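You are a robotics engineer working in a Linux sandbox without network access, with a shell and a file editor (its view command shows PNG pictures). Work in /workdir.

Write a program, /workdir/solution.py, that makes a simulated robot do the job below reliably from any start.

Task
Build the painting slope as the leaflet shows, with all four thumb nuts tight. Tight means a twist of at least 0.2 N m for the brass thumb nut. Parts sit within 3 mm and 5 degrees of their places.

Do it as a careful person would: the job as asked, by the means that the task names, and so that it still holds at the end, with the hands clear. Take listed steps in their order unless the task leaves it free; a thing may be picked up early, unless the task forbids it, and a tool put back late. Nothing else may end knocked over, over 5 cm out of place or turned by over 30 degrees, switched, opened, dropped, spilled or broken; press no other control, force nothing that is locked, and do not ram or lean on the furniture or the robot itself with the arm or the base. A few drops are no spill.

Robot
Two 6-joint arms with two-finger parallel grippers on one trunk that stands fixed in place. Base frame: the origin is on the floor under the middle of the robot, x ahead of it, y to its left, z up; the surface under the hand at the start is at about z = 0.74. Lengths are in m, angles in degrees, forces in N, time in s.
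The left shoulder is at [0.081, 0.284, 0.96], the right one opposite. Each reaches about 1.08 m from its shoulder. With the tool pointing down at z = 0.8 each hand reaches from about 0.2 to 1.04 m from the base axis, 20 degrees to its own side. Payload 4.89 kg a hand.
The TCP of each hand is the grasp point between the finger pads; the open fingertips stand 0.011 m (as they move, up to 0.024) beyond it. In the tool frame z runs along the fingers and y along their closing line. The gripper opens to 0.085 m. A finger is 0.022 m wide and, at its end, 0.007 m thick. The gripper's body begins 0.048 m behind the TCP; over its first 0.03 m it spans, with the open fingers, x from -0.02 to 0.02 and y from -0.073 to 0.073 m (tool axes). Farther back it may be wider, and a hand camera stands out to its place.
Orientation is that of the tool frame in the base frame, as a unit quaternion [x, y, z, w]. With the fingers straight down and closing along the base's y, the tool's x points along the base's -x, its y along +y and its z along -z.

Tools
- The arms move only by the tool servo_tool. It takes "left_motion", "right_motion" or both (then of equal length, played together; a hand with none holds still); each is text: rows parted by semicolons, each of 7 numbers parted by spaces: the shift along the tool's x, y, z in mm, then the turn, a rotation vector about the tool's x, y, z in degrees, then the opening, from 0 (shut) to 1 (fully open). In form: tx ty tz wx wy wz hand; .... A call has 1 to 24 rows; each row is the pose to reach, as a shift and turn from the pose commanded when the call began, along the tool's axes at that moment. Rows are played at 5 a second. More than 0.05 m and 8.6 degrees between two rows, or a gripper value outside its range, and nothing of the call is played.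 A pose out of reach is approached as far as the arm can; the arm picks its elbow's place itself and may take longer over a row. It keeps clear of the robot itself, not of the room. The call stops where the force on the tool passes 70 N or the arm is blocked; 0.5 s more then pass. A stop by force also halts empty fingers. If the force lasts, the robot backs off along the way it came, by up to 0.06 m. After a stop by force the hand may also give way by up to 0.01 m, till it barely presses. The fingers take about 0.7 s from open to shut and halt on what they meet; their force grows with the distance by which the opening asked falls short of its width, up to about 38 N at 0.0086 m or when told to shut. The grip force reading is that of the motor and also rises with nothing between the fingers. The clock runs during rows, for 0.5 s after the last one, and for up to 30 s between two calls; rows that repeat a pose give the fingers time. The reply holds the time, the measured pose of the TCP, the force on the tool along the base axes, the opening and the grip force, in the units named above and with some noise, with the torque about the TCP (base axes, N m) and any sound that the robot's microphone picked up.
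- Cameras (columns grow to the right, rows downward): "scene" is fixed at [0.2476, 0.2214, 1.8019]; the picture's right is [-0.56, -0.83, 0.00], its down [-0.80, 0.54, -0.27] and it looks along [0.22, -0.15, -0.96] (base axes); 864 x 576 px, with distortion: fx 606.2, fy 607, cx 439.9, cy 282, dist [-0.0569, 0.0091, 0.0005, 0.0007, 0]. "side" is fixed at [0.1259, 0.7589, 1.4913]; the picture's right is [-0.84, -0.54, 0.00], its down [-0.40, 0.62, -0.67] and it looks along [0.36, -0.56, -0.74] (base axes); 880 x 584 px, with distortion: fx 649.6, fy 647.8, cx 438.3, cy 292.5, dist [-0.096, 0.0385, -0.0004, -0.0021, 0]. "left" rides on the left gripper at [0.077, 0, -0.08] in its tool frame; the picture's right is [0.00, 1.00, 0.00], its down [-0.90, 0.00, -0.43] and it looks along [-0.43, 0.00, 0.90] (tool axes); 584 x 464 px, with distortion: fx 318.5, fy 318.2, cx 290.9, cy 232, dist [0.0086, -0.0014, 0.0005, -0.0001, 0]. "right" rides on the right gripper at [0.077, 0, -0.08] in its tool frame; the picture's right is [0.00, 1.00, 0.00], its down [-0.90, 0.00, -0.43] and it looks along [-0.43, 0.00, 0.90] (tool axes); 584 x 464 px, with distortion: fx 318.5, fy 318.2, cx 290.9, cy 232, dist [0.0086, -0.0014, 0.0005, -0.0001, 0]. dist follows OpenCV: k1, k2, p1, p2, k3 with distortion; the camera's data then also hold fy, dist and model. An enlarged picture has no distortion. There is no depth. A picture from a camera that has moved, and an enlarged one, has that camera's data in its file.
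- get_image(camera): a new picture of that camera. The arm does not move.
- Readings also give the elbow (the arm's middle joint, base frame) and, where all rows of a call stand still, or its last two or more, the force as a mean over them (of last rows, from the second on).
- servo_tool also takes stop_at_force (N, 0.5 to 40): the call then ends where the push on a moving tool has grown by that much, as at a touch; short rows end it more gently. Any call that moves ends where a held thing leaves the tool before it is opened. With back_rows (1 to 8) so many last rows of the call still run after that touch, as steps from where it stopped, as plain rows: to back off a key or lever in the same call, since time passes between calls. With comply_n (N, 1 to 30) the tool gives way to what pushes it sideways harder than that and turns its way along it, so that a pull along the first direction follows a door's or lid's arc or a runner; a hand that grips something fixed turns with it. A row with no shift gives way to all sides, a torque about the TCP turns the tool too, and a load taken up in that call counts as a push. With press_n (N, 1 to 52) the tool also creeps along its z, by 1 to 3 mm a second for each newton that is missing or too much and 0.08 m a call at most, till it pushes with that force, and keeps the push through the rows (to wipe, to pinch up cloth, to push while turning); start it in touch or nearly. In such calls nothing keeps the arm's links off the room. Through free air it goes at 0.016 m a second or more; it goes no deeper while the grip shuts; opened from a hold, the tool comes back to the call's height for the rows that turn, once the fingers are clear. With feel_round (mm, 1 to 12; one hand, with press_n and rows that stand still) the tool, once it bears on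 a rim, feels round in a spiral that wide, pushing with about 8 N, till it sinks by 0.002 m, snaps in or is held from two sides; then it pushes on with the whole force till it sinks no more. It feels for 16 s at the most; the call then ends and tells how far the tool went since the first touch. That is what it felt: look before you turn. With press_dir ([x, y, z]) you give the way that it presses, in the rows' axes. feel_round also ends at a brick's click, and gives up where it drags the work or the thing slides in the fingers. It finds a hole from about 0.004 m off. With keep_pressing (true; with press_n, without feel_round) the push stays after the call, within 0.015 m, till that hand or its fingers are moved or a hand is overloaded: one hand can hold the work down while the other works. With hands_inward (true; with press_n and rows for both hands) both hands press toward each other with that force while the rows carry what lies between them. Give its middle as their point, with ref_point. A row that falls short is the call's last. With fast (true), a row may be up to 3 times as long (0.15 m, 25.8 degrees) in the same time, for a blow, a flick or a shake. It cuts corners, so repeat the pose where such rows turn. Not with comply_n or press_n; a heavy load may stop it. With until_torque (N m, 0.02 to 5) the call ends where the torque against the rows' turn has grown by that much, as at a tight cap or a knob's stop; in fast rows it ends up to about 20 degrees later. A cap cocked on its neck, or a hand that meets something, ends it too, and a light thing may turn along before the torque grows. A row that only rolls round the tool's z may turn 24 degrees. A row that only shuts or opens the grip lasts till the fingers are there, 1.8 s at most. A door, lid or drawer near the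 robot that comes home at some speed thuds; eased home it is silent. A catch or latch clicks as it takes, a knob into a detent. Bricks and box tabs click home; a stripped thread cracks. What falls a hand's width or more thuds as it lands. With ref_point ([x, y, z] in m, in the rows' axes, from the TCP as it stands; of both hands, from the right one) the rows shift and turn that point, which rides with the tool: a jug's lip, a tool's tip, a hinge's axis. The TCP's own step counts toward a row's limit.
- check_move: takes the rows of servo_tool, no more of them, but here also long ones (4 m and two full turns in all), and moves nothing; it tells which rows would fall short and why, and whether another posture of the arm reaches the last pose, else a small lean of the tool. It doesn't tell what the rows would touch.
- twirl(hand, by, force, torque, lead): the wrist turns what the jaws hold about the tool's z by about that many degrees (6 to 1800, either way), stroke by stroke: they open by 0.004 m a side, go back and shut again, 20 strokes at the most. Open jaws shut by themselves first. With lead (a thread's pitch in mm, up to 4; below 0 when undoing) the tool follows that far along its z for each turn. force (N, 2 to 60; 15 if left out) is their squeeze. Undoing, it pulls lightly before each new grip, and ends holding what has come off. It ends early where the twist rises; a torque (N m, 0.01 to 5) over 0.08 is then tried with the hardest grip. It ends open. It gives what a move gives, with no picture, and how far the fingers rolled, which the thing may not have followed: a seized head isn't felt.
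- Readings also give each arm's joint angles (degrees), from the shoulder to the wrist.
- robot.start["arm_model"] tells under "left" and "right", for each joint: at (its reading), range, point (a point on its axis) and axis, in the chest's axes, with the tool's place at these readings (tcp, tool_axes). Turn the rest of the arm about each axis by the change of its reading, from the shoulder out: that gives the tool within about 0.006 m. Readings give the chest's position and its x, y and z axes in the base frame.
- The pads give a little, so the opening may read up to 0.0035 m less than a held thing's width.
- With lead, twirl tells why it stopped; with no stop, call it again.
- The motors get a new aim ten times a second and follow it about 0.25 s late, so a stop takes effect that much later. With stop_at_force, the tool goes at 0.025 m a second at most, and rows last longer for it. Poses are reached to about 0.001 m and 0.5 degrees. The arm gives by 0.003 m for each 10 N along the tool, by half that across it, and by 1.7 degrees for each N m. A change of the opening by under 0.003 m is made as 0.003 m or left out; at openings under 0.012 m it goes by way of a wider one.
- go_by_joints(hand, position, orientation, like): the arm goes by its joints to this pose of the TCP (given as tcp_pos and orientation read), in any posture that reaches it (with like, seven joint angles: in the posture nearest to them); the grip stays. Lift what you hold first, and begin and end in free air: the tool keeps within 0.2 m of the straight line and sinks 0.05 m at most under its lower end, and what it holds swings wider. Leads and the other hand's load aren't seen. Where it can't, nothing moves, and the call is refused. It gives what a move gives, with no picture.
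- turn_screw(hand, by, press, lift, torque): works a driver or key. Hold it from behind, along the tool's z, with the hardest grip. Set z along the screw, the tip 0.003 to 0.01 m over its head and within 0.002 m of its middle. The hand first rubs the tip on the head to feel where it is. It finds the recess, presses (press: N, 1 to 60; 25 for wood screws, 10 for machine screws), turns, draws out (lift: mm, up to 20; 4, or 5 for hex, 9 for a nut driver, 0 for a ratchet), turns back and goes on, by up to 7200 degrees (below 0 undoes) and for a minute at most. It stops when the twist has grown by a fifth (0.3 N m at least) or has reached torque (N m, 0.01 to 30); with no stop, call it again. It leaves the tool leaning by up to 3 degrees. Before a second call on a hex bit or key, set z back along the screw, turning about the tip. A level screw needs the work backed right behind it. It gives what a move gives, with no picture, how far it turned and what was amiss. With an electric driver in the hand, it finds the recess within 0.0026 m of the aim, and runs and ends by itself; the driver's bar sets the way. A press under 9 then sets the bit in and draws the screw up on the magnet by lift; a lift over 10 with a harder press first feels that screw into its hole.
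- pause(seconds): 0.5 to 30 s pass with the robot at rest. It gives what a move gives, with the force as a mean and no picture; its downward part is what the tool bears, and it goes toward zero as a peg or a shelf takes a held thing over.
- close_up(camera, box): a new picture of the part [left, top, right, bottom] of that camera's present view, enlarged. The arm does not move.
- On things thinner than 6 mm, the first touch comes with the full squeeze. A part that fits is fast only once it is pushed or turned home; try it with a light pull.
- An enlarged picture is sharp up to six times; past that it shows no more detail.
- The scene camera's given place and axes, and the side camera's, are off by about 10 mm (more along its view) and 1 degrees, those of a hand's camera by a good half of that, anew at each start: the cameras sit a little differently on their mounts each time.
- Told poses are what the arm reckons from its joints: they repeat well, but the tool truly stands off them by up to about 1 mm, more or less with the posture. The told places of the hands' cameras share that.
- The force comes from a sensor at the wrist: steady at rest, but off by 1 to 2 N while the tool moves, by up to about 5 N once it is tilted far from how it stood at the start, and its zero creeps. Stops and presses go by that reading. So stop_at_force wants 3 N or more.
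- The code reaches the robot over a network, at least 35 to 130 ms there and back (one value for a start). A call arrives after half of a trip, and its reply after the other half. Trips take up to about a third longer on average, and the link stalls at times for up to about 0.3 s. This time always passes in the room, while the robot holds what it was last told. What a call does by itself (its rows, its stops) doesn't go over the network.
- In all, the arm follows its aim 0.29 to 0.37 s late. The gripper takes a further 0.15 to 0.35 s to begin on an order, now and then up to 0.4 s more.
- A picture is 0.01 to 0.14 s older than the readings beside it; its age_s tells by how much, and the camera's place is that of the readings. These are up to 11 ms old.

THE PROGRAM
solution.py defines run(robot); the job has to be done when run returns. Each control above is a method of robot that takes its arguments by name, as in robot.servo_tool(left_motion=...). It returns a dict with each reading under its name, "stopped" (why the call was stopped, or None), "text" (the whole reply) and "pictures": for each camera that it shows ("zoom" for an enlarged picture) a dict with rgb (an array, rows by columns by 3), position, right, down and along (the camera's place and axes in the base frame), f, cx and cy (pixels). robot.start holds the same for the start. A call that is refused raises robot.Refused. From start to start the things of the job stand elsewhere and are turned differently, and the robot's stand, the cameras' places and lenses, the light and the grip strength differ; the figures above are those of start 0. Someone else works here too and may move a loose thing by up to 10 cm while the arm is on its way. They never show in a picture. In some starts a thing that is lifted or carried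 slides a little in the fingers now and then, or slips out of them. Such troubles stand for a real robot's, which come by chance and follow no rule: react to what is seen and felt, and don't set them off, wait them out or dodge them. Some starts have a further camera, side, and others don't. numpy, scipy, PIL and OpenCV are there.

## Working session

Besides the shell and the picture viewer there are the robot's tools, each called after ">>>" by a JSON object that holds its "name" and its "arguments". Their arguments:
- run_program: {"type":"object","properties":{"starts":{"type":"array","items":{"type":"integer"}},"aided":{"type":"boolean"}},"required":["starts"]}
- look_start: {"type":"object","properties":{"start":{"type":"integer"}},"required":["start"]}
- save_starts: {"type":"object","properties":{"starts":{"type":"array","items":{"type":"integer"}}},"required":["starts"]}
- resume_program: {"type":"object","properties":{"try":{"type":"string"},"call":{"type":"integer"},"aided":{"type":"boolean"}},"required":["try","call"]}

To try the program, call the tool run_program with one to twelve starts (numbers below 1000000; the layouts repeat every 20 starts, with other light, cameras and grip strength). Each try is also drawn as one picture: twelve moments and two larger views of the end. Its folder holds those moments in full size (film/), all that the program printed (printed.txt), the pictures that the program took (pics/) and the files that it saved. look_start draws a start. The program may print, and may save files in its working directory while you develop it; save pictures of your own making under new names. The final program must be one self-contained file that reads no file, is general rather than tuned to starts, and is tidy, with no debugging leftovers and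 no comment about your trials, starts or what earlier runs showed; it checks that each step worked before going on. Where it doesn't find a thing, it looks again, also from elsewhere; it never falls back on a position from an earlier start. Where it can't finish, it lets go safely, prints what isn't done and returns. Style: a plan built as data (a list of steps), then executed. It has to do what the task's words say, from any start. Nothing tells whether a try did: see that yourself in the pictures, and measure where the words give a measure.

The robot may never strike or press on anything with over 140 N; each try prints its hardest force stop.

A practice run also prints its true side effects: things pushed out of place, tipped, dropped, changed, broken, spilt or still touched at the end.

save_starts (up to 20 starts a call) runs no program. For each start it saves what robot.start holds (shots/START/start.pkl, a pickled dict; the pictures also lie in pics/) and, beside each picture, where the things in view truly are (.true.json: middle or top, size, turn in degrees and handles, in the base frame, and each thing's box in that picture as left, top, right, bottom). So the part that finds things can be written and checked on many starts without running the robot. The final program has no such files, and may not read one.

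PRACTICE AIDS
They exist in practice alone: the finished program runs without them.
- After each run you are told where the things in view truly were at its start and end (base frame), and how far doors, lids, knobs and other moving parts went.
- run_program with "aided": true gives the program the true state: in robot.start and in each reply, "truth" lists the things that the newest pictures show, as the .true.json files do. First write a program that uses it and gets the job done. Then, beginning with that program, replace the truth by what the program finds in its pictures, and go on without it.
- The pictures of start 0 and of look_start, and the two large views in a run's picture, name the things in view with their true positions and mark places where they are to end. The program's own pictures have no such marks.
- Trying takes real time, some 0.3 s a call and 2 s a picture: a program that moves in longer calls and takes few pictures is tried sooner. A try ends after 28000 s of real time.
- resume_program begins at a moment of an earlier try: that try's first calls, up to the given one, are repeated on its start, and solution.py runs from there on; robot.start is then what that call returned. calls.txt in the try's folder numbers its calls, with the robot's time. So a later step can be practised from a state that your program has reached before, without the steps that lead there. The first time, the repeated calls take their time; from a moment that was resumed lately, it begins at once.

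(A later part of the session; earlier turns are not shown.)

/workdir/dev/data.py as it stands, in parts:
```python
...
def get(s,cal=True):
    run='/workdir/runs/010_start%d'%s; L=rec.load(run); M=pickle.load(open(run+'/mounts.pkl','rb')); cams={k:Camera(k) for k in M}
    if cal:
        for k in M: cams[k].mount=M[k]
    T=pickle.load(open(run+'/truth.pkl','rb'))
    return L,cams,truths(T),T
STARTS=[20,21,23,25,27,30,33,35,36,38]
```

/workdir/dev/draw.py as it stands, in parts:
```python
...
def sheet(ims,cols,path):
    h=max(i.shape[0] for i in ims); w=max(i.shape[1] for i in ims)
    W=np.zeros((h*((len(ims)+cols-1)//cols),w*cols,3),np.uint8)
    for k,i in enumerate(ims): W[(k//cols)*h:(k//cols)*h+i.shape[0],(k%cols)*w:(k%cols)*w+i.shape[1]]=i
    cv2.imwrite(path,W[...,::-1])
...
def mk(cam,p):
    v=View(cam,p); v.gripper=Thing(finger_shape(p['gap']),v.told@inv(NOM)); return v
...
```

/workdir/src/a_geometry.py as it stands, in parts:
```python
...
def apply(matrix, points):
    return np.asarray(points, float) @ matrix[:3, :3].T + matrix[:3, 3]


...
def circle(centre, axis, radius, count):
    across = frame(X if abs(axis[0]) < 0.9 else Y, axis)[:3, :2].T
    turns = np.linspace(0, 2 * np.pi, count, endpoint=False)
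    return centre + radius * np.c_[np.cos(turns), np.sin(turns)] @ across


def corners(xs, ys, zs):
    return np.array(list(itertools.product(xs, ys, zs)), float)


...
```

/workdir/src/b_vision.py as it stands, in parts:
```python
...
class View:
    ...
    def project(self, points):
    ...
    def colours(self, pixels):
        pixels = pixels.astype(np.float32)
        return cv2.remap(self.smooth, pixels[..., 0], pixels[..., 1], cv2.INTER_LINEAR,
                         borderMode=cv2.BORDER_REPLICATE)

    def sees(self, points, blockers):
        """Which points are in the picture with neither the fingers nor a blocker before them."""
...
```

```bash
cd /workdir; cat src/e_build.py; cat dev/main.py dev/rec.py dev/data.py dev/draw.py; cat solution.py
```

```text
from d_find import *  # build: drop


# ---------------------------------------------------------------- the plan

@dataclass
class Step:
    name: str
    shape: Shape
    seat: np.ndarray         # where the part ends, in the base's frame
    entry: float             # how far above its seat it first meets its counterpart
    let_go: float = 0.0      # how far above its seat the fingers have to leave it


ACROSS = spin(Z, 90)
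RAIL_TOPS = {-STUD_X: LOW_SEAT + 24, STUD_X: cheek_height(STUD_X) + 12}

PLAN = [
    *(Step(f"cheek {n}", CHEEK, shift(y=y), TENON_LENGTH) for n, y in enumerate((SPAN, -SPAN), 1)),
    Step("tie bar", TIE, shift(NOTCH_X, 0, NOTCH_FLOOR) @ ACROSS, 30),
    *(Step(f"slat {n}", SLAT, shift(x, 0, cheek_height(x)) @ spin(Y, -SLOPE) @ shift(z=4.5) @ ACROSS,
           PEG_LENGTH, let_go=0 if n == 1 else 4.3) for n, x in enumerate(PEG_XS[::-1], 1)),
    Step("thin rail", RAIL, shift(STUD_X, 0, RAIL_TOPS[STUD_X] - 6) @ ACROSS, 24.5),
    Step("thick ledge", LEDGE, shift(-STUD_X, 0, RAIL_TOPS[-STUD_X] - 12) @ ACROSS, 36.5),
    *(Step(f"thumb nut {n}", NUT, shift(x, y, RAIL_TOPS[x] + 9), 12.5)
      for n, (x, y) in enumerate(itertools.product((-STUD_X, STUD_X), (-SPAN, SPAN)), 1)),
]


@dataclass
class Grip:
    width: float             # of the part between the fingers
    tips: float              # height of the fingertips in the part's frame
    places: tuple            # along the part, the best first


GRIPS = {CHEEK: Grip(14, 9, (20,)), TIE: Grip(10, -4, (-28,)), SLAT: Grip(20, 0.5, (-10,)),
         RAIL: Grip(24, 0.5, (-10,)), LEDGE: Grip(24, 0, (-10,)), NUT: Grip(26, -2, (0,))}
HELD_SPREAD = (3, 0.6, 2, 1.5, 3, 0.5)


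def likenesses(shape):
    """Turns about its own z after which the part looks the same."""
    return [spin(Z, turn) for turn in {CHEEK: (0,), NUT: range(0, 360, 15)}.get(shape, (0, 180))]


class Builder:
    def __init__(self, robot):
        self.robot = robot
        self.hands = [Hand(robot, side) for side in ("right", "left")]
        self.work = None          # the base with all that is built on it
        self.loose = []
        self.safe_height = 900.0

    # ------------------------------------------------------------ getting about

    def park(self, hand):
        home = tool_at((350, 700 * hand.sign, 1050))
        if apart(hand.aim, home)[0] > 20:
            self.travel(hand, home)

    def use(self, hand):
        for other in self.hands:
            if other is not hand:
                self.park(other)

    def travel(self, hand, target):
        height = max(self.safe_height, min(hand.aim[2, 3], target[2, 3]))
        raised = [shift(z=max(0, height - tool[2, 3])) @ tool for tool in (hand.aim, target)]
        hand.fly(*raised, target)

    def calibrate(self, hand, guess):
        """Looks at the base from all sides, which tells both its pose and how the camera sits."""
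        self.use(hand)
        views = []
        for x, y, distance, yaw, lean in ((0, 0, 290, -80, -15), (0, 0, 270, -80, 15), (-40, -110, 300, 0, 10),
                                          (0, 0, 270, 0, 15), (-30, 0, 290, 0, -10), (-40, 110, 300, 0, 10),
                                          (0, 0, 270, 80, 15), (0, 0, 290, 80, -15)):
            tool = tool_viewing(guess[:3, 3] + (x, y, 0), distance, yaw, lean)
            if hand.reaches(tool):
                self.travel(hand, tool)
                views.append(hand.look())
        found = fit(BASE, guess, views, (2, 2, 1, 0.5, 0.5, 1), mount_spread=(4, 4, 8, 0.5, 0.5, 0.5))
        found = fit(BASE, found.pose, views, (1, 1, 1, 0.5, 0.5, 0.5), mount_spread=(2, 2, 2, 0.3, 0.3, 0.3))
        note("calibrated", hand.side, len(views), found.score, to_twist(hand.camera.mount), to_twist(found.pose))
        return found.pose

    # ------------------------------------------------------------ picking

    def grasps(self, thing, seat):
        """Ways to take the part, as (cost, hand, tool in the part's frame, its pose before and after)."""
        grip = GRIPS[thing.shape]
        for hand, place in itertools.product(self.hands, grip.places):
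            tool = shift(place, 0, grip.tips + fingertip(grip.width))
            for flip in (spin(Z, 0), spin(Z, 180)) if thing.shape is CHEEK else (np.eye(4),):
                for start, end in itertools.product(likenesses(thing.shape), repeat=2):
                    hold = tool @ flip @ DOWN
                    before, after = thing.pose @ start @ hold, seat @ end @ hold
                    if hand.reaches(before, 10) and hand.reaches(after, 10):
                        cost = (abs(yaw_of(before)) + abs(yaw_of(after))
                                + 0.3 * norm(before[:2, 3] - hand.shoulder[:2])
                                + 0.3 * norm(after[:2, 3] - hand.shoulder[:2]))
                        yield cost, hand, hold, thing.pose @ start, end

    def pick(self, step):
        seat = self.work.pose @ step.seat
        options = [(*grasp, thing) for thing in self.loose if thing.shape is step.shape
                   for grasp in self.grasps(thing, seat)]
        _, hand, hold, start, end, thing = min(options, key=lambda option: option[0])
        self.use(hand)
        hand.opening, views = 1.0, []
        level = tool_at(apply(start, hold[:3, 3]), yaw_of(start @ hold))
        for side in (-55, 55):
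            self.travel(hand, level @ shift(20, side, -130))
            views.append(hand.look())
        others = [other for other in self.loose if other is not thing] + [self.work]
        found = max((fit(step.shape, start @ spin(X, roll), views, (2, 2, 2, 8, 2, 1), others)
                     for roll in (0, -25, 25)), key=lambda f: f.score)
        note("seen", found.score, found.marks, to_twist(inv(start) @ found.pose))
        grip = GRIPS[step.shape]
        hand.opening = (grip.width + 12) / FULL_GAP
        hand.fly(found.pose @ shift(z=35) @ hold)
        views.append(hand.look())
        again = fit(step.shape, found.pose, views, (1, 1, 1, 2, 1, 0.5), others)
        note("again", again.score, again.marks, to_twist(inv(found.pose) @ again.pose))
        stopped = hand.go(again.pose @ hold, stop_at_force=6)
        if stopped:
            raise Setback(stopped)
        hand.grip(0)
        note("gap", hand.gap)
        held = inv(hand.pose) @ again.pose
        hand.fly(hand.aim @ shift(z=-25))
        self.loose.remove(thing)
        hand.load = Thing(step.shape, held)
        self.check_load(hand, hand.look())
        return hand, step.seat @ end

    def check_load(self, hand, view):
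        load = hand.load
        found = fit(load.shape, hand.pose @ load.pose, [view], HELD_SPREAD)
        note("held", found.score, found.marks, to_twist(inv(hand.pose @ load.pose) @ found.pose), found.doubt)
        load.pose = inv(hand.pose) @ found.pose

    # ------------------------------------------------------------ setting in

    def line_up(self, hand, seat, height, spread):
        """Brings the load to this height above its seat; returns how far off it was there."""
        view = hand.look()
        self.check_load(hand, view)
        carried = Thing(hand.load.shape, hand.pose @ hand.load.pose)
        found = fit(self.work.shape, self.work.pose, [view], spread, [carried])
        note("work", found.score, found.marks, to_twist(inv(self.work.pose) @ found.pose), found.doubt)
        self.work.pose = found.pose
        off = to_twist(inv(self.work.pose @ seat @ shift(z=height)) @ carried.pose)
        note("off", off)
        return off

    def set_in(self, hand, step, seat):
        def tool(height):
            return self.work.pose @ seat @ shift(z=height) @ inv(hand.load.pose)

        hover = step.entry + 4
        self.travel(hand, tool(hover + 20))
        self.line_up(hand, seat, hover + 20, (2, 2, 1, 0.2, 0.2, 0.5))
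        for again in range(3):
            hand.fly(*[tool(hover + 4) @ spin(X + Y + Z, 1)] * bool(again), tool(hover))
            off = self.line_up(hand, seat, hover, (1, 1, 0.5, 0.1, 0.1, 0.3))
            if norm(off[:2]) < 0.7 and abs(off[5]) < 0.25:
                break
        if step.shape is NUT:
            return self.screw_on(hand, step, seat, tool)
        stopped = hand.go(tool(step.let_go or -1.5), step=5, stop_at_force=10)
        left = to_twist(inv(self.work.pose @ seat) @ hand.pose @ hand.load.pose)
        note("down", bool(stopped), left, hand.force)
        self.line_up(hand, seat, 0, (1, 1, 0.5, 0.1, 0.1, 0.3))
        self.let_go(hand, step, seat)

    def let_go(self, hand, step, seat):
        hand.grip(GRIPS[step.shape].width + 6)
        hand.load = None
        hand.fly(hand.aim @ shift(z=-30))
        hand.opening = 1.0
        hand.fly(hand.aim @ shift(z=-70))
        view = hand.look()
        part = Thing(step.shape, self.work.pose @ seat)
        self.work.pose = fit(self.work.shape, self.work.pose, [view], (2, 2, 1, 0.2, 0.2, 0.5), [part]).pose
        found = fit(step.shape, self.work.pose @ seat, [view], (1, 1, 3, 2, 2, 1), [self.work])
        note("placed", found.score, found.marks, to_twist(inv(self.work.pose @ seat) @ found.pose), found.doubt)
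        self.work.shape.add(step.shape, seat)

    def screw_on(self, hand, step, seat, tool):
        stopped = hand.go(tool(5), step=5, stop_at_force=4)
        note("down", stopped, to_twist(inv(self.work.pose @ seat) @ hand.pose @ hand.load.pose), hand.force)
        for _ in range(5):
            reply = hand.read(self.robot.twirl(hand=hand.side, by=1800, force=15, torque=0.35, lead=1))
            hand.lose_aim()
            note("twirl", reply["stopped"], to_twist(inv(self.work.pose @ seat) @ hand.pose @ hand.load.pose))
            if "tight" in reply["text"] or reply["stopped"]:
                break
        self.let_go(hand, step, seat)

    def prepare(self):
        self.loose = survey(self.robot)
        base = next(thing for thing in self.loose if thing.shape is BASE)
        self.loose.remove(base)
        for hand in self.hands[::-1]:
            base.pose = self.calibrate(hand, base.pose)
        self.work = Thing(base_shape(), base.pose)

    def do(self, step):
        hand, seat = self.pick(step)
        self.set_in(hand, step, seat)
# dev driver: checkpoints between steps, resume
import sys,os,pickle,json,traceback,io
sys.path[:0]=['/workdir/dev','/workdir/src']
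import e_build as B
from rec import Rec
SH={k:getattr(B,k) for k in('BASE','CHEEK','TIE','SLAT','RAIL','LEDGE','NUT')}
class Pk(pickle.Pickler):
    def persistent_id(s,o):
        if isinstance(o,Rec): return 'robot'
        if isinstance(o,B.Shape):
            for k,v in SH.items():
                if o is v: return k
def loadck(f,robot):
    class U(pickle.Unpickler):
        def persistent_load(s,p): return robot if p=='robot' else SH[p]
    return U(open(f,'rb')).load()
def main(robot,resume=None,last=99):
    robot=Rec(robot); first=0; n0=0
    if resume:
        b,first,n0=loadck('/workdir/runs/'+resume,robot); robot.n=n0
    else:
        b=B.Builder(robot); b.prepare()
    for k,step in enumerate(B.PLAN):
        if k<first: continue
        if k>last: break
        Pk(open('ck%d.pkl'%k,'wb')).dump((b,k,robot.n))
        print('==',k,step.name,'call',robot.n); robot.name=step.name
        b.do(step)
    for h in b.hands: b.park(h)
# recording wrapper: keeps every picture with the gap, logs calls
import pickle, time, numpy as np
class Rec:
    def __init__(s,robot):
        s.robot=robot; s.start=robot.start; s.Refused=robot.Refused; s.last=robot.start; s.n=0; s.log=[]; s.name=''; s.truth=robot.start.get('truth'); s.f=open('calls.log','w'); s.t0=time.time()
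    def __getattr__(s,k):
        fn=getattr(s.robot,k)
        def call(**kw):
            t=time.time(); r=fn(**kw); s.n+=1
            if 'left_tcp_pos' in r: s.last=r
            if r.get('truth'): s.truth=r['truth']
            for c,p in r['pictures'].items():
                cam=kw.get('camera'); q={a:b for a,b in p.items() if a!='rgb'}
                q.update(n=s.n,cam=cam,name=s.name,file='pics/%03d_%s.png'%(s.n,c),gap=s.last.get(str(cam)+'_finger_gap',0)*1000,truth=r.get('truth'))
                s.log.append(q); s.save()
            o={a:b for a,b in kw.items() if 'motion' not in a}
            side=[a[:-7] for a in kw if 'motion' in a] or ([kw['hand']] if 'hand' in kw else [])
            msg='%d %.0fs(%.1f) %s %s %s'%(s.n,time.time()-s.t0,time.time()-t,k,side,o)
            for h in side:
                if h+'_tcp_pos' in r: msg+=' p%s F%s T%s g%.1f'%(np.round(np.array(r[h+'_tcp_pos'])*1000,1).tolist(),r[h+'_ft_force'],r[h+'_torque'],r[h+'_finger_gap']*1000)
            if r.get('stopped'): msg+=' STOP '+str(r['stopped'])
            extra=[l for l in r['text'].split('\n') if not l.startswith(('left_','right_','chest','time_s','stopped')) and 'joints allow' not in l and k not in('get_image','close_up')]
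            s.f.write(msg+' '+' | '.join(extra)+'\n'); s.f.flush()
            return r
        return call
    def save(s): pickle.dump(s.log,open('log.pkl','wb'))
def load(run):
    from PIL import Image
    log=pickle.load(open(run+'/log.pkl','rb'))
    import glob,os
    fs=sorted((f for f in glob.glob(run+'/pics/*.png') if not os.path.basename(f).startswith('000_')),key=lambda f:int(os.path.basename(f).split('_')[0]))
    for q,f in zip(log,fs): q['file']='pics/'+os.path.basename(f)
    class P(dict):
        def __missing__(d,k):
            if k=='rgb': return np.array(Image.open(run+'/'+d['file']).convert('RGB'))
            raise KeyError(k)
    return [P(q) for q in log]
import sys; sys.path[:0]=['/workdir/dev','/workdir/src']
from draw import *; import rec,glob
KINDS=(("base",BASE,9,90),("cheek",CHEEK,-33,90),("tie",TIE,0,0),("slat",SLAT,0,0),("rail",RAIL,0,0),("ledge",LEDGE,0,0),("nut",NUT,2,0))
def truths(T):
    out=[]
    for t in T:
        for key,shape,dz,turn in KINDS:
            if key in t['name']:
                th=Thing(shape,pose(None,np.array(t['centre'])*1000+(0,0,dz))@spin(Z,t['yaw']+turn)); th.tilt=t['tilt']
                if not any(o.shape is shape and norm(o.pose[:3,3]-th.pose[:3,3])<8 for o in out): out.append(th)
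    return out
def get(s,cal=True):
    run='/workdir/runs/010_start%d'%s; L=rec.load(run); M=pickle.load(open(run+'/mounts.pkl','rb')); cams={k:Camera(k) for k in M}
    if cal:
        for k in M: cams[k].mount=M[k]
    T=pickle.load(open(run+'/truth.pkl','rb'))
    return L,cams,truths(T),T
STARTS=[20,21,23,25,27,30,33,35,36,38]
import sys; sys.path.insert(0,'/workdir/src')
from c_hand import *
import pickle
np.set_printoptions(precision=2,suppress=True,linewidth=170)
def overlay(view,things,scale=2,blockers=(),hand=True):
    im=cv2.resize(view.rgb,None,fx=scale,fy=scale,interpolation=cv2.INTER_CUBIC)
    eye=view.pose[:3,3]
    for t in things:
        P=apply(t.pose,t.shape.edges_from(apply(inv(t.pose),eye))[0])
        s=view.sees(P,[*things,*blockers])
        for q in view.project(P[s]):
            q=((q+0.5)*scale-0.5)*16
            cv2.circle(im,(int(q[0]),int(q[1])),20,(0,255,255),-1,cv2.LINE_AA,4)
    if hand and view.gripper:
        g=view.gripper; 
        k=0
        for q in view.project(apply(g.pose,g.shape.corners)):
            q=((q+0.5)*scale-0.5)*16
            cv2.circle(im,(int(q[0]),int(q[1])),40,(255,0,0),-1,cv2.LINE_AA,4)
    return im
def sheet(ims,cols,path):
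    h=max(i.shape[0] for i in ims); w=max(i.shape[1] for i in ims)
    W=np.zeros((h*((len(ims)+cols-1)//cols),w*cols,3),np.uint8)
    for k,i in enumerate(ims): W[(k//cols)*h:(k//cols)*h+i.shape[0],(k%cols)*w:(k%cols)*w+i.shape[1]]=i
    cv2.imwrite(path,W[...,::-1])
NOM=pose(np.c_[[0,1,0],[-0.90238,0,-0.43094],[-0.43094,0,0.90238]],(77,0,-80))
def mk(cam,p):
    v=View(cam,p); v.gripper=Thing(finger_shape(p['gap']),v.told@inv(NOM)); return v
def features(thing,views,blockers=()):
    """per-feature residual translation"""
    rows={}
    for v in views:
        e=find_edges(thing,v,blockers,1.5)
        if e is None: continue
        w,m=agreement(e,np.zeros(12),0.6)
        n=len(thing.shape.points)
        for i,ix in enumerate(e.index):
            if w[i]<0.1: continue
            if ix<n: key=('e',thing.shape.tags[ix]); pts=thing.shape.points[np.array(thing.shape.tags)==key[1]]; c=pts.mean(0); ring=norm(pts[0]-pts[-1])<3 and len(pts)>10
            else:
                k=int(np.argmin([norm(np.cross(e.points[i]-f,a))+abs(norm(np.cross(e.points[i]-f,a))-r)*5 for f,a,l,r in thing.shape.posts])); key=('p',k); f,a,l,r=thing.shape.posts[k]; c=f+a*((e.points[i]-f)@a); ring=True
            rad=unit(e.points[i]-c)@e.slopes[i,:3] if ring else 0
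            rows.setdefault(key,[c if key[0]=='e' else thing.shape.posts[key[1]][0],ring,[]])[2].append(np.r_[e.slopes[i,:3],rad,m[i],w[i]/e.noise[i]**2])
    for key,(c,ring,R) in sorted(rows.items()):
        R=np.array(R); A=R[:,:4]; w=R[:,5].copy()
        if len(R)<8: continue
        for it in range(5):
            H=A.T@(w[:,None]*A)+np.eye(4)*0.3; x=np.linalg.solve(H,A.T@(w*R[:,4])); w=R[:,5]/(1+((A@x-R[:,4])/0.5)**2)
        sd=np.sqrt(np.diag(inv(H)))
        print(key,'ring' if ring else 'line',c,len(R),' '.join('%5.2f'%a if s<0.15 else '    .' for a,s in zip(x,sd)))
import sys; sys.path[:0]=['/workdir/dev','/workdir/src']
from e_build import *
from rec import Rec
import pickle
def run(robot):
    sys.stdout=open('out.txt','w')
    robot=Rec(robot); b=Builder(robot); T={}
    def keep():
        for t in robot.truth:
            T[(t['name'],tuple(np.round(t['centre'],2)))]=t
    keep()
    for h in b.hands:
        b.use(h)
        for x,y in ((480,330),(690,330),(660,60),(480,60)):
            t=tool_at((x,y*h.sign+50,1100),0,15); print(h.reaches(t))
            b.travel(h,t); robot.name='survey'; h.look(); keep()
    robot.start=dict(robot.start,truth=list(T.values())); pickle.dump(list(T.values()),open('truth.pkl','wb'))
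    loose=survey(robot); base=next(t for t in loose if t.shape is BASE); mounts={}
    for h in b.hands[::-1]:
        robot.name='cal'; b.calibrate(h,base.pose); mounts[h.side]=h.camera.mount
    pickle.dump(mounts,open('mounts.pkl','wb'))
    loose.sort(key=lambda t:t.pose[1,3])
    for i,t in enumerate(loose):
        if t is base: continue
        h=b.hands[int(t.pose[1,3]>80)]; b.use(h)
        level=tool_at(t.pose[:3,3]*(1,1,0)+(0,0,780),0 if t.shape is NUT else (heading(t.pose[:3,0])+90)%180-90)
        for side in (-70,70):
            v=level@shift(30,side,-130)
            if h.reaches(v): b.travel(h,v); robot.name='%s|%d|%d'%(t.shape.name,t.pose[0,3],t.pose[1,3]); h.look()
    sys.stdout.flush()
```

View /workdir/start0/pics/000_scene.png

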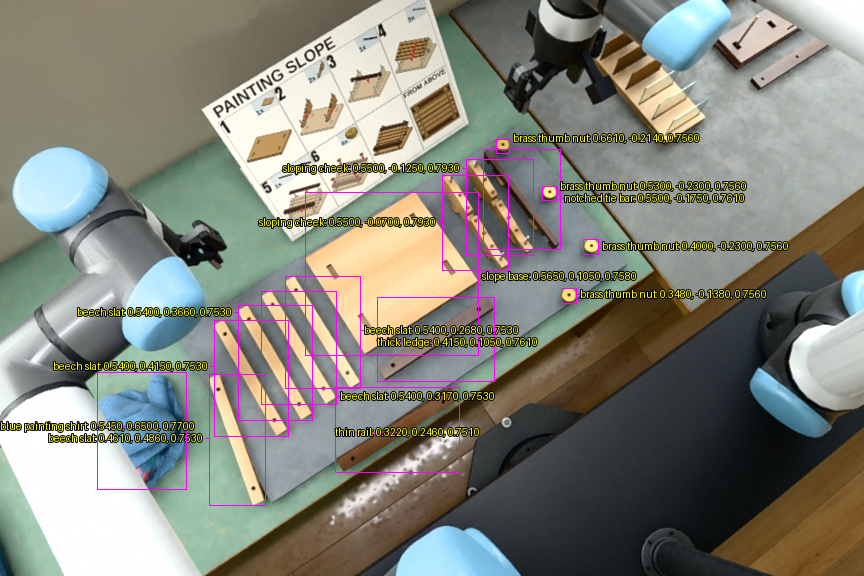

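```bash
cd /workdir; ls runs shots | head -70; ls runs/010_start20 runs/010_start20/pics | head -80; python - <<'E'
import sys; sys.path[:0]=['dev','src']
from data import *
L,c,th,T=get(20)
for t in T: print(t)
ims=[q['rgb'] for q in L if q['name']=='survey']
sheet(ims,4,'/tmp/s.png')
E
```

```text
runs:
002_start0
003_start0
004_start0
005_start0
006_start0
007_start4
008_start4
009_start14
009_start2
009_start8
010_start20
010_start21
010_start23
010_start25
010_start27
010_start30
010_start33
010_start35
010_start36
010_start38

shots:
0
1
10
11
12
13
14
15
16
17
18
19
2
3
4
5
6
7
8
9
runs/010_start20:
calls.log
calls.txt
film
film.png
log.pkl
mounts.pkl
out.txt
pics
printed.txt
solution.py
truth.pkl

runs/010_start20/pics:
000_left.json
000_left.png
000_right.json
000_right.png
000_scene.json
000_scene.png
000_side.json
000_side.png
004_right.json
004_right.png
006_right.json
006_right.png
009_right.json
009_right.png
011_right.json
011_right.png
015_left.json
015_left.png
018_left.json
018_left.png
020_left.json
020_left.png
023_left.json
023_left.png
025_left.json
025_left.png
028_left.json
028_left.png
030_left.json
030_left.png
033_left.json
033_left.png
035_left.json
035_left.png
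037_left.json
037_left.png
040_left.json
040_left.png
042_left.json
042_left.png
048_right.json
048_right.png
050_right.json
050_right.png
053_right.json
053_right.png
055_right.json
055_right.png
058_right.json
058_right.png
060_right.json
060_right.png
063_right.json
063_right.png
065_right.json
065_right.png
068_right.json
068_right.png
070_right.json
070_right.png
073_right.json
073_right.png
075_right.json
075_right.png
077_right.json
077_right.png
{'name': 'slope base', 'centre': [0.565, 0.105, 0.758], 'size': [0.24, 0.21, 0.018], 'yaw': -90.0, 'tilt': 0, 'foot_top_z': [0.749, 0.767]}
{'name': 'sloping cheek', 'centre': [0.55, -0.07, 0.793], 'size': [0.014, 0.192, 0.088], 'yaw': -90.0, 'tilt': 0, 'foot_top_z': [0.749, 0.837]}
{'name': 'sloping cheek', 'centre': [0.55, -0.125, 0.793], 'size': [0.014, 0.192, 0.088], 'yaw': -90.0, 'tilt': 0, 'foot_top_z': [0.749, 0.837]}
{'name': 'notched tie bar', 'centre': [0.55, -0.175, 0.761], 'size': [0.23, 0.01, 0.024], 'yaw': 0.0, 'tilt': 0, 'foot_top_z': [0.749, 0.773]}
{'name': 'beech slat', 'centre': [0.54, 0.268, 0.753], 'size': [0.23, 0.02, 0.009], 'yaw': 0.0, 'tilt': 0, 'foot_top_z': [0.749, 0.758]}
{'name': 'beech slat', 'centre': [0.54, 0.317, 0.753], 'size': [0.23, 0.02, 0.009], 'yaw': 0.0, 'tilt': 0, 'foot_top_z': [0.749, 0.758]}
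{'name': 'beech slat', 'centre': [0.54, 0.366, 0.753], 'size': [0.23, 0.02, 0.009], 'yaw': 0.0, 'tilt': 0, 'foot_top_z': [0.749, 0.758]}
{'name': 'beech slat', 'centre': [0.54, 0.415, 0.753], 'size': [0.23, 0.02, 0.009], 'yaw': 0.0, 'tilt': 0, 'foot_top_z': [0.749, 0.758]}
{'name': 'beech slat', 'centre': [0.461, 0.486, 0.753], 'size': [0.23, 0.02, 0.009], 'yaw': 171.0, 'tilt': 0, 'foot_top_z': [0.749, 0.758]}
{'name': 'thick ledge', 'centre': [0.415, 0.105, 0.761], 'size': [0.23, 0.024, 0.024], 'yaw': -90.0, 'tilt': 0, 'foot_top_z': [0.749, 0.773]}
{'name': 'thin rail', 'centre': [0.321, 0.246, 0.751], 'size': [0.23, 0.024, 0.012], 'yaw': -92.0, 'tilt': 27, 'foot_top_z': [0.74, 0.762]}
{'name': 'brass thumb nut', 'centre': [0.4, -0.23, 0.756], 'size': [0.026, 0.026, 0.014], 'yaw': 90.0, 'tilt': 0, 'foot_top_z': [0.749, 0.763]}
{'name': 'brass thumb nut', 'centre': [0.348, -0.138, 0.756], 'size': [0.026, 0.026, 0.014], 'yaw': -74.0, 'tilt': 0, 'foot_top_z': [0.749, 0.763]}
{'name': 'brass thumb nut', 'centre': [0.53, -0.23, 0.756], 'size': [0.026, 0.026, 0.014], 'yaw': 90.0, 'tilt': 0, 'foot_top_z': [0.749, 0.763]}
{'name': 'brass thumb nut', 'centre': [0.661, -0.214, 0.756], 'size': [0.026, 0.026, 0.014], 'yaw': -143.0, 'tilt': 0, 'foot_top_z': [0.749, 0.763]}
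{'name': 'leaflet', 'centre': [0.828, 0.024, 0.873], 'size': [0.42, 0.193, 0.265], 'yaw': -87.0, 'tilt': 0, 'foot_top_z': [0.74, 1.005]}
{'name': 'blue painting shirt', 'centre': [0.544, 0.651, 0.77], 'corners': [[0.432, 0.687, 0.746], [0.544, 0.55, 0.749], [0.638, 0.555, 0.755], [0.555, 0.756, 0.753]], 'top_z': 0.828, 'own_corners': [[0.622, 0.63, 0.742], [0.556, 0.679, 0.744], [0.557, 0.736, 0.741], [0.599, 0.561, 0.741]], 'lies_open': 0.18, 'neck': [0.446, 0.675, 0.749]}
{'name': 'clear pane', 'centre': [0.505, -0.545, 0.777], 'size': [0.09, 0.002, 0.065], 'yaw': -90.0, 'tilt': 3, 'foot_top_z': [0.745, 0.81]}
```

View /tmp/s.png

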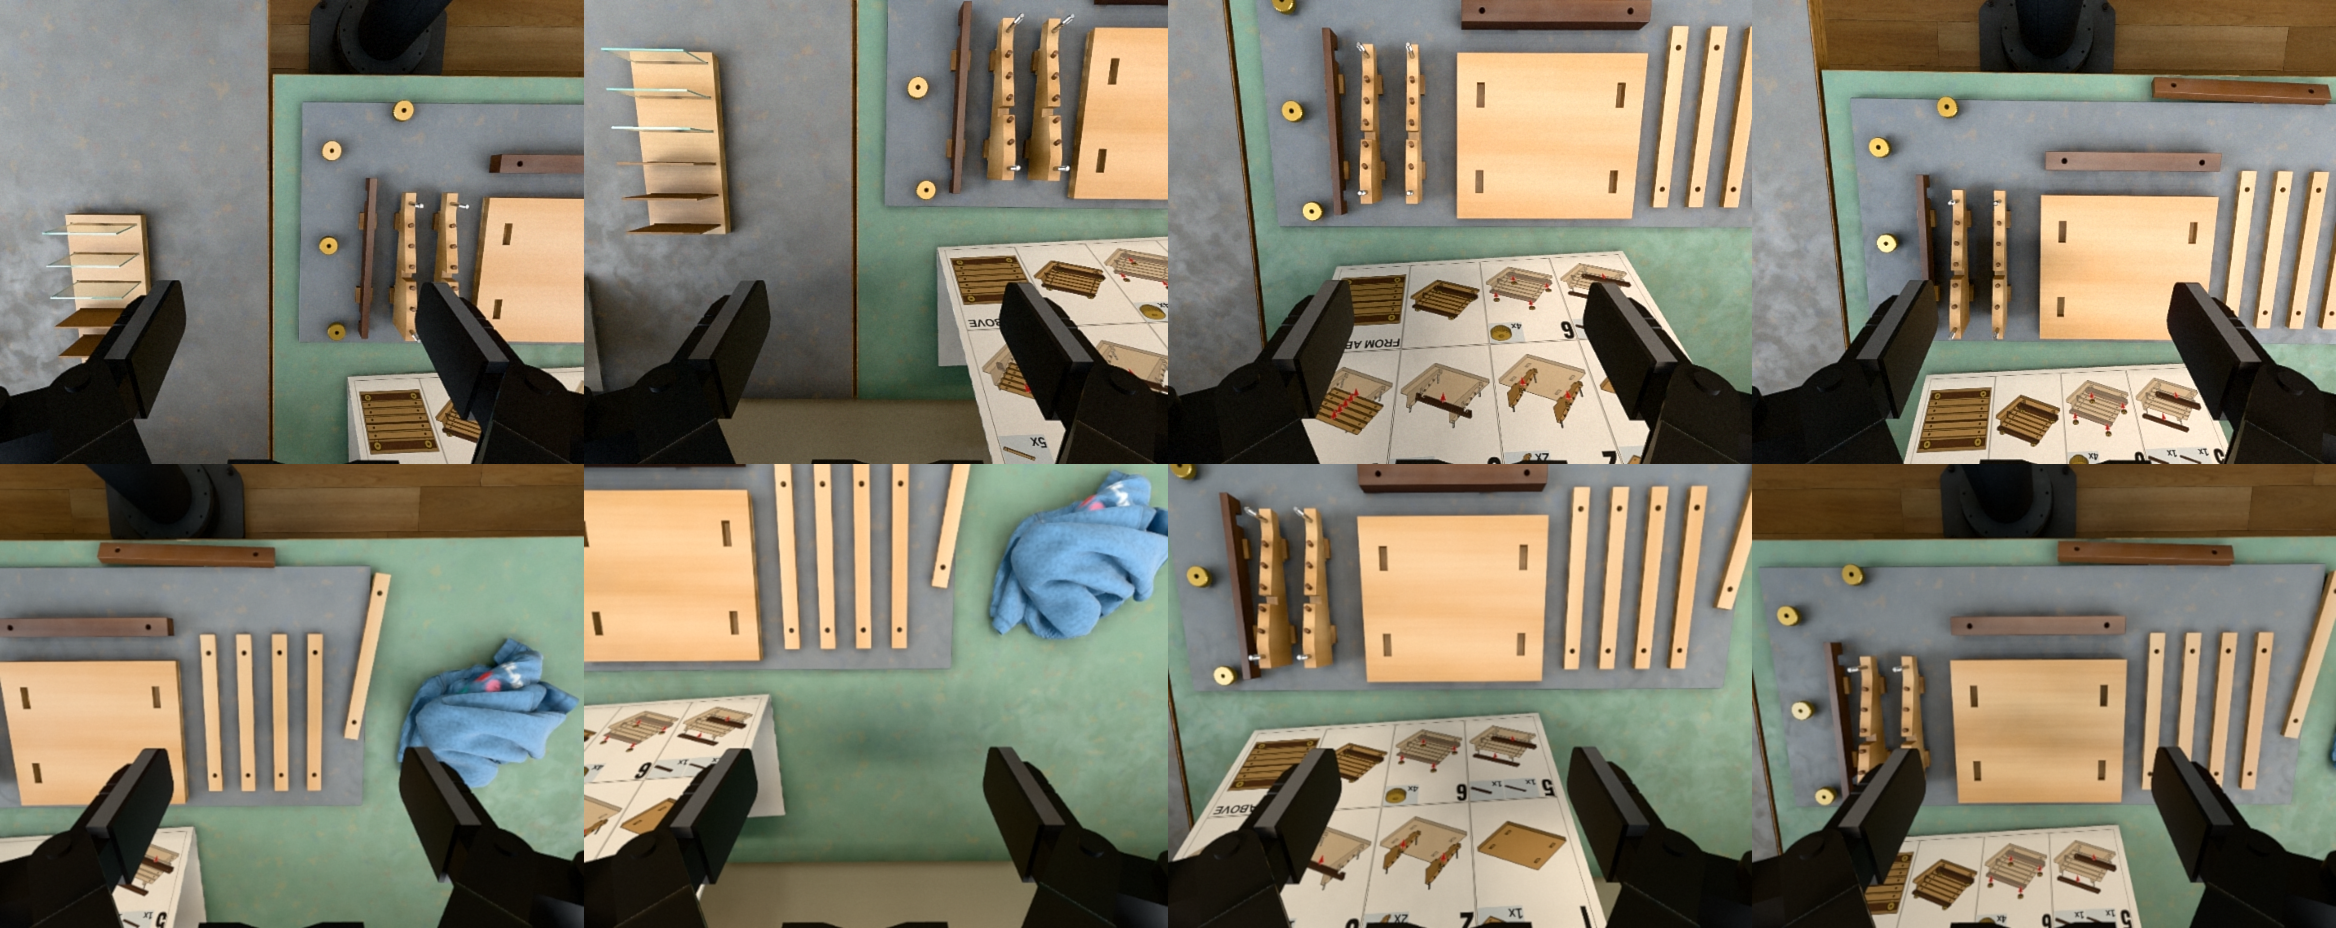

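```bash
cd /workdir; cat > dev/col.py <<'E'
from data import *
for s in STARTS:
    L,cams,th,T=get(s)
    for side in ('right','left'):
        V=[mk(cams[q['cam']],q) for q in L if q['name']=='survey' and q['cam']==side]
        out={}
        for t in th:
            if t.tilt>3: continue
            top=t.shape.corners[:,2].max()
            if t.shape is CHEEK: continue
            P=np.c_[np.linspace(-70,70,15),np.zeros(15),np.full(15,top)] if t.shape is not NUT else circle(np.array([0,0,5.]),Z,8,8)
            P=apply(t.pose,P)
            for v in V:
                ok=v.sees(P,[o for o in th if o is not t and o.shape is CHEEK])
                if ok.sum()>4: out.setdefault(t.shape.name,[]).append(np.median(v.colours(v.project(P[ok])[None])[0],axis=0))
        line='%d %s'%(s,side[0])
        px=np.concatenate([v.smooth[:280:4,::4].reshape(-1,3) for v in V]); lg=np.log(px+8); rg=lg[:,0]-lg[:,1]; gb=lg[:,1]-lg[:,2]
        g=(abs(rg+0.05)<0.11)&(abs(gb+0.05)<0.15)&(px[:,1]>50)&(px[:,1]<170)
        line+=' grey(%.2f %.2f %d)'%(np.median(rg[g]),np.median(gb[g]),np.median(px[g,1]))
        for k in('base','slat','tie bar','thin rail','thick ledge','nut'):
            if k in out:
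                c=np.array(out[k]); l=np.log(c+8); a=l[:,0]-l[:,1]; b=l[:,1]-l[:,2]
                line+=' %s(%.2f-%.2f %.2f-%.2f %d-%d)'%(k[-4:],a.min(),a.max(),b.min(),b.max(),c[:,1].min(),c[:,1].max())
        print(line)
E
cd dev; python col.py
```

```text
20 r grey(-0.02 -0.00 141) base(0.16-0.18 0.22-0.26 199-215) slat(0.09-0.18 0.19-0.30 210-232)  bar(0.16-0.26 0.06-0.17 82-105) edge(0.19-0.29 0.11-0.20 91-128) nut(0.03-0.24 0.30-1.01 116-246)
20 l grey(-0.03 -0.00 128) base(0.20-0.21 0.26-0.33 168-204) slat(0.16-0.23 0.23-0.34 180-216)  bar(0.09-0.24 0.01-0.14 86-120) edge(0.19-0.30 0.11-0.22 85-106) nut(0.06-0.17 0.19-0.72 148-236)
21 r grey(-0.04 -0.07 123) base(0.19-0.20 0.20-0.23 178-186) slat(0.13-0.21 0.14-0.25 177-199)  bar(0.17-0.31 -0.00-0.12 60-97) rail(0.19-0.31 0.04-0.18 84-117) edge(0.11-0.26 -0.03-0.05 76-122) nut(0.10-0.21 0.22-0.96 97-207)
21 l grey(-0.08 -0.11 131) base(0.16-0.18 0.20-0.23 169-191) slat(0.11-0.18 0.14-0.24 188-219)  bar(0.05-0.07 -0.07--0.05 108-120) rail(0.16-0.31 0.01-0.20 81-122) edge(0.11-0.27 -0.04-0.10 62-119) nut(0.04-0.13 0.18-0.58 151-236)
23 r grey(-0.11 -0.07 136) base(0.08-0.13 0.19-0.26 192-234) slat(0.08-0.15 0.16-0.27 195-221)  bar(0.00-0.21 -0.04-0.13 71-114) rail(0.12-0.19 0.07-0.13 116-131) edge(0.07-0.18 0.02-0.08 89-133) nut(0.01-0.13 0.22-0.97 121-250)
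23 l grey(-0.08 -0.07 129) base(0.15-0.18 0.22-0.27 183-216) slat(0.13-0.19 0.20-0.29 185-222)  bar(0.02-0.07 -0.04--0.01 99-135) rail(0.20-0.26 0.11-0.17 95-106) edge(0.15-0.23 0.05-0.12 84-103) nut(0.05-0.05 0.24-0.24 236-236)
25 r grey(-0.07 -0.05 130) base(0.13-0.15 0.17-0.20 198-214) slat(0.07-0.15 0.14-0.20 210-237) rail(0.15-0.21 0.09-0.16 116-149) edge(0.09-0.16 -0.01-0.09 124-135) nut(0.03-0.18 0.21-0.72 137-224)
25 l grey(-0.01 -0.01 119) base(0.22-0.24 0.27-0.32 165-170) slat(0.17-0.24 0.21-0.29 166-194) rail(0.25-0.35 0.14-0.30 77-108) edge(0.19-0.34 0.06-0.26 56-109) nut(0.08-0.21 0.21-0.79 125-201)
27 r grey(-0.10 -0.09 140) base(0.13-0.16 0.18-0.25 190-198) slat(0.05-0.12 0.11-0.19 208-241)  bar(-0.00-0.23 -0.06-0.09 73-128) rail(0.14-0.24 0.04-0.15 97-132) edge(0.06-0.20 -0.03-0.07 86-141) nut(0.03-0.15 0.15-0.83 112-246)
27 l grey(-0.10 -0.09 147) base(0.12-0.16 0.18-0.25 198-221) slat(0.08-0.16 0.12-0.24 203-235)  bar(-0.01--0.01 -0.07--0.06 148-159) rail(0.13-0.27 0.03-0.19 105-138) edge(0.05-0.21 -0.03-0.09 95-142)
30 r grey(-0.03 -0.01 127) base(0.09-0.19 0.20-0.26 188-231) slat(0.03-0.18 0.17-0.23 208-247)  bar(0.16-0.37 0.05-0.24 57-104) rail(0.18-0.28 0.08-0.21 124-141) edge(0.11-0.23 0.02-0.08 104-141) nut(0.01-0.20 0.31-0.81 120-252)
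30 l grey(-0.08 -0.08 131) base(0.11-0.17 0.22-0.27 177-227) slat(0.02-0.19 0.15-0.29 188-248)  bar(0.08-0.09 0.00-0.01 115-121) rail(0.16-0.27 0.06-0.22 82-130) edge(0.11-0.23 -0.02-0.09 84-129) nut(0.00-0.16 0.18-0.69 159-253)
33 r grey(-0.06 -0.04 148) base(0.14-0.15 0.18-0.23 208-213) slat(0.09-0.16 0.12-0.21 213-232)  bar(0.03-0.26 -0.01-0.15 80-157) rail(0.14-0.24 0.07-0.16 121-157) edge(0.14-0.22 0.05-0.11 100-136) nut(0.03-0.17 0.14-0.77 150-246)
33 l grey(-0.05 -0.03 152) base(0.16-0.18 0.21-0.23 199-214) slat(0.12-0.19 0.16-0.27 195-222) rail(0.21-0.21 0.15-0.15 127-127) edge(0.16-0.21 0.07-0.12 104-118)
35 r grey(-0.02 -0.02 119) base(0.19-0.21 0.22-0.26 181-195) slat(0.15-0.22 0.19-0.29 186-204) rail(0.17-0.28 0.10-0.20 103-136) edge(0.16-0.31 0.07-0.17 75-118) nut(0.10-0.22 0.20-0.88 120-213)
35 l grey(-0.05 -0.04 150) base(0.04-0.16 0.25-0.28 215-244) slat(0.00-0.11 0.17-0.31 227-254) rail(0.18-0.26 0.11-0.20 127-145) edge(0.16-0.33 0.04-0.20 88-137) nut(0.00-0.15 0.16-0.68 188-254)
36 r grey(-0.05 -0.03 140) base(0.20-0.20 0.28-0.30 206-207) slat(0.11-0.16 0.18-0.23 212-228)  bar(0.16-0.25 0.07-0.14 71-101) rail(0.19-0.26 0.14-0.24 107-135) edge(0.15-0.21 0.06-0.14 109-128) nut(0.08-0.20 0.26-1.14 96-233)
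36 l grey(-0.04 -0.02 127) base(0.19-0.23 0.32-0.34 165-185) slat(0.16-0.22 0.21-0.32 172-210)  bar(0.12-0.21 0.02-0.09 89-106) rail(0.24-0.34 0.15-0.30 85-113) edge(0.18-0.30 0.06-0.25 60-110) nut(0.04-0.18 0.30-0.75 148-243)
38 r grey(-0.13 -0.11 126) base(0.11-0.12 0.19-0.22 187-204) slat(0.05-0.12 0.13-0.21 214-239)  bar(-0.02-0.26 -0.06-0.15 65-141) rail(0.10-0.24 0.01-0.16 78-128) edge(0.05-0.21 -0.03-0.08 64-131) nut(0.01-0.11 0.17-0.67 136-251)
38 l grey(-0.12 -0.10 129) base(0.12-0.13 0.21-0.23 203-205) slat(0.10-0.16 0.17-0.27 187-220) rail(0.14-0.25 0.04-0.22 92-118) edge(0.15-0.18 0.02-0.04 86-92)
```

```bash
cd /workdir; cat > dev/mat.py <<'E'
from data import *
def ramp(v,a,b): return np.clip((v-a)/(b-a),0,1)
def materials(view):
    logs=np.log(view.smooth+8)
    tones=np.stack([logs[...,0]-logs[...,1],logs[...,1]-logs[...,2],logs[...,1]],-1)
    grey=(abs(tones-(-0.05,-0.05,4.85))<(0.11,0.15,0.4)).all(-1)
    red,yellow,light=np.moveaxis(tones-np.median(tones[grey],axis=0),-1,0)
    warm=ramp(red+yellow,0.15,0.28)*ramp(red,-0.04,0.01)
    return dict(beech=warm*ramp(light,0,0.25),walnut=ramp(red,0.04,0.11)*ramp(light,0.35,0.15)*ramp(light,-1.6,-1.2),brass=warm*ramp(yellow-red,0,0.12),
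      paper=ramp(light,0.1,0.25)*ramp(abs(red)+abs(yellow),0.35,0.25),mat=ramp(np.hypot(red,yellow),0.11,0.07)*ramp(abs(light),0.5,0.3))
ims=[]
for s,k in((38,2),(27,6),(35,7),(21,3)):
    L,cams,th,T=get(s); q=[q for q in L if q['name']=='survey'][k]; v=mk(cams[q['cam']],q); m=materials(v)
    ims+=[v.rgb,(np.dstack([m['walnut'],m['beech'],m['mat']])*255).astype('u1'),(np.dstack([m['brass'],m['brass'],m['paper']])*255).astype('u1')]
sheet(ims,3,'/tmp/s.png')
E
cd dev; python mat.py
```

```text
(no output)
```

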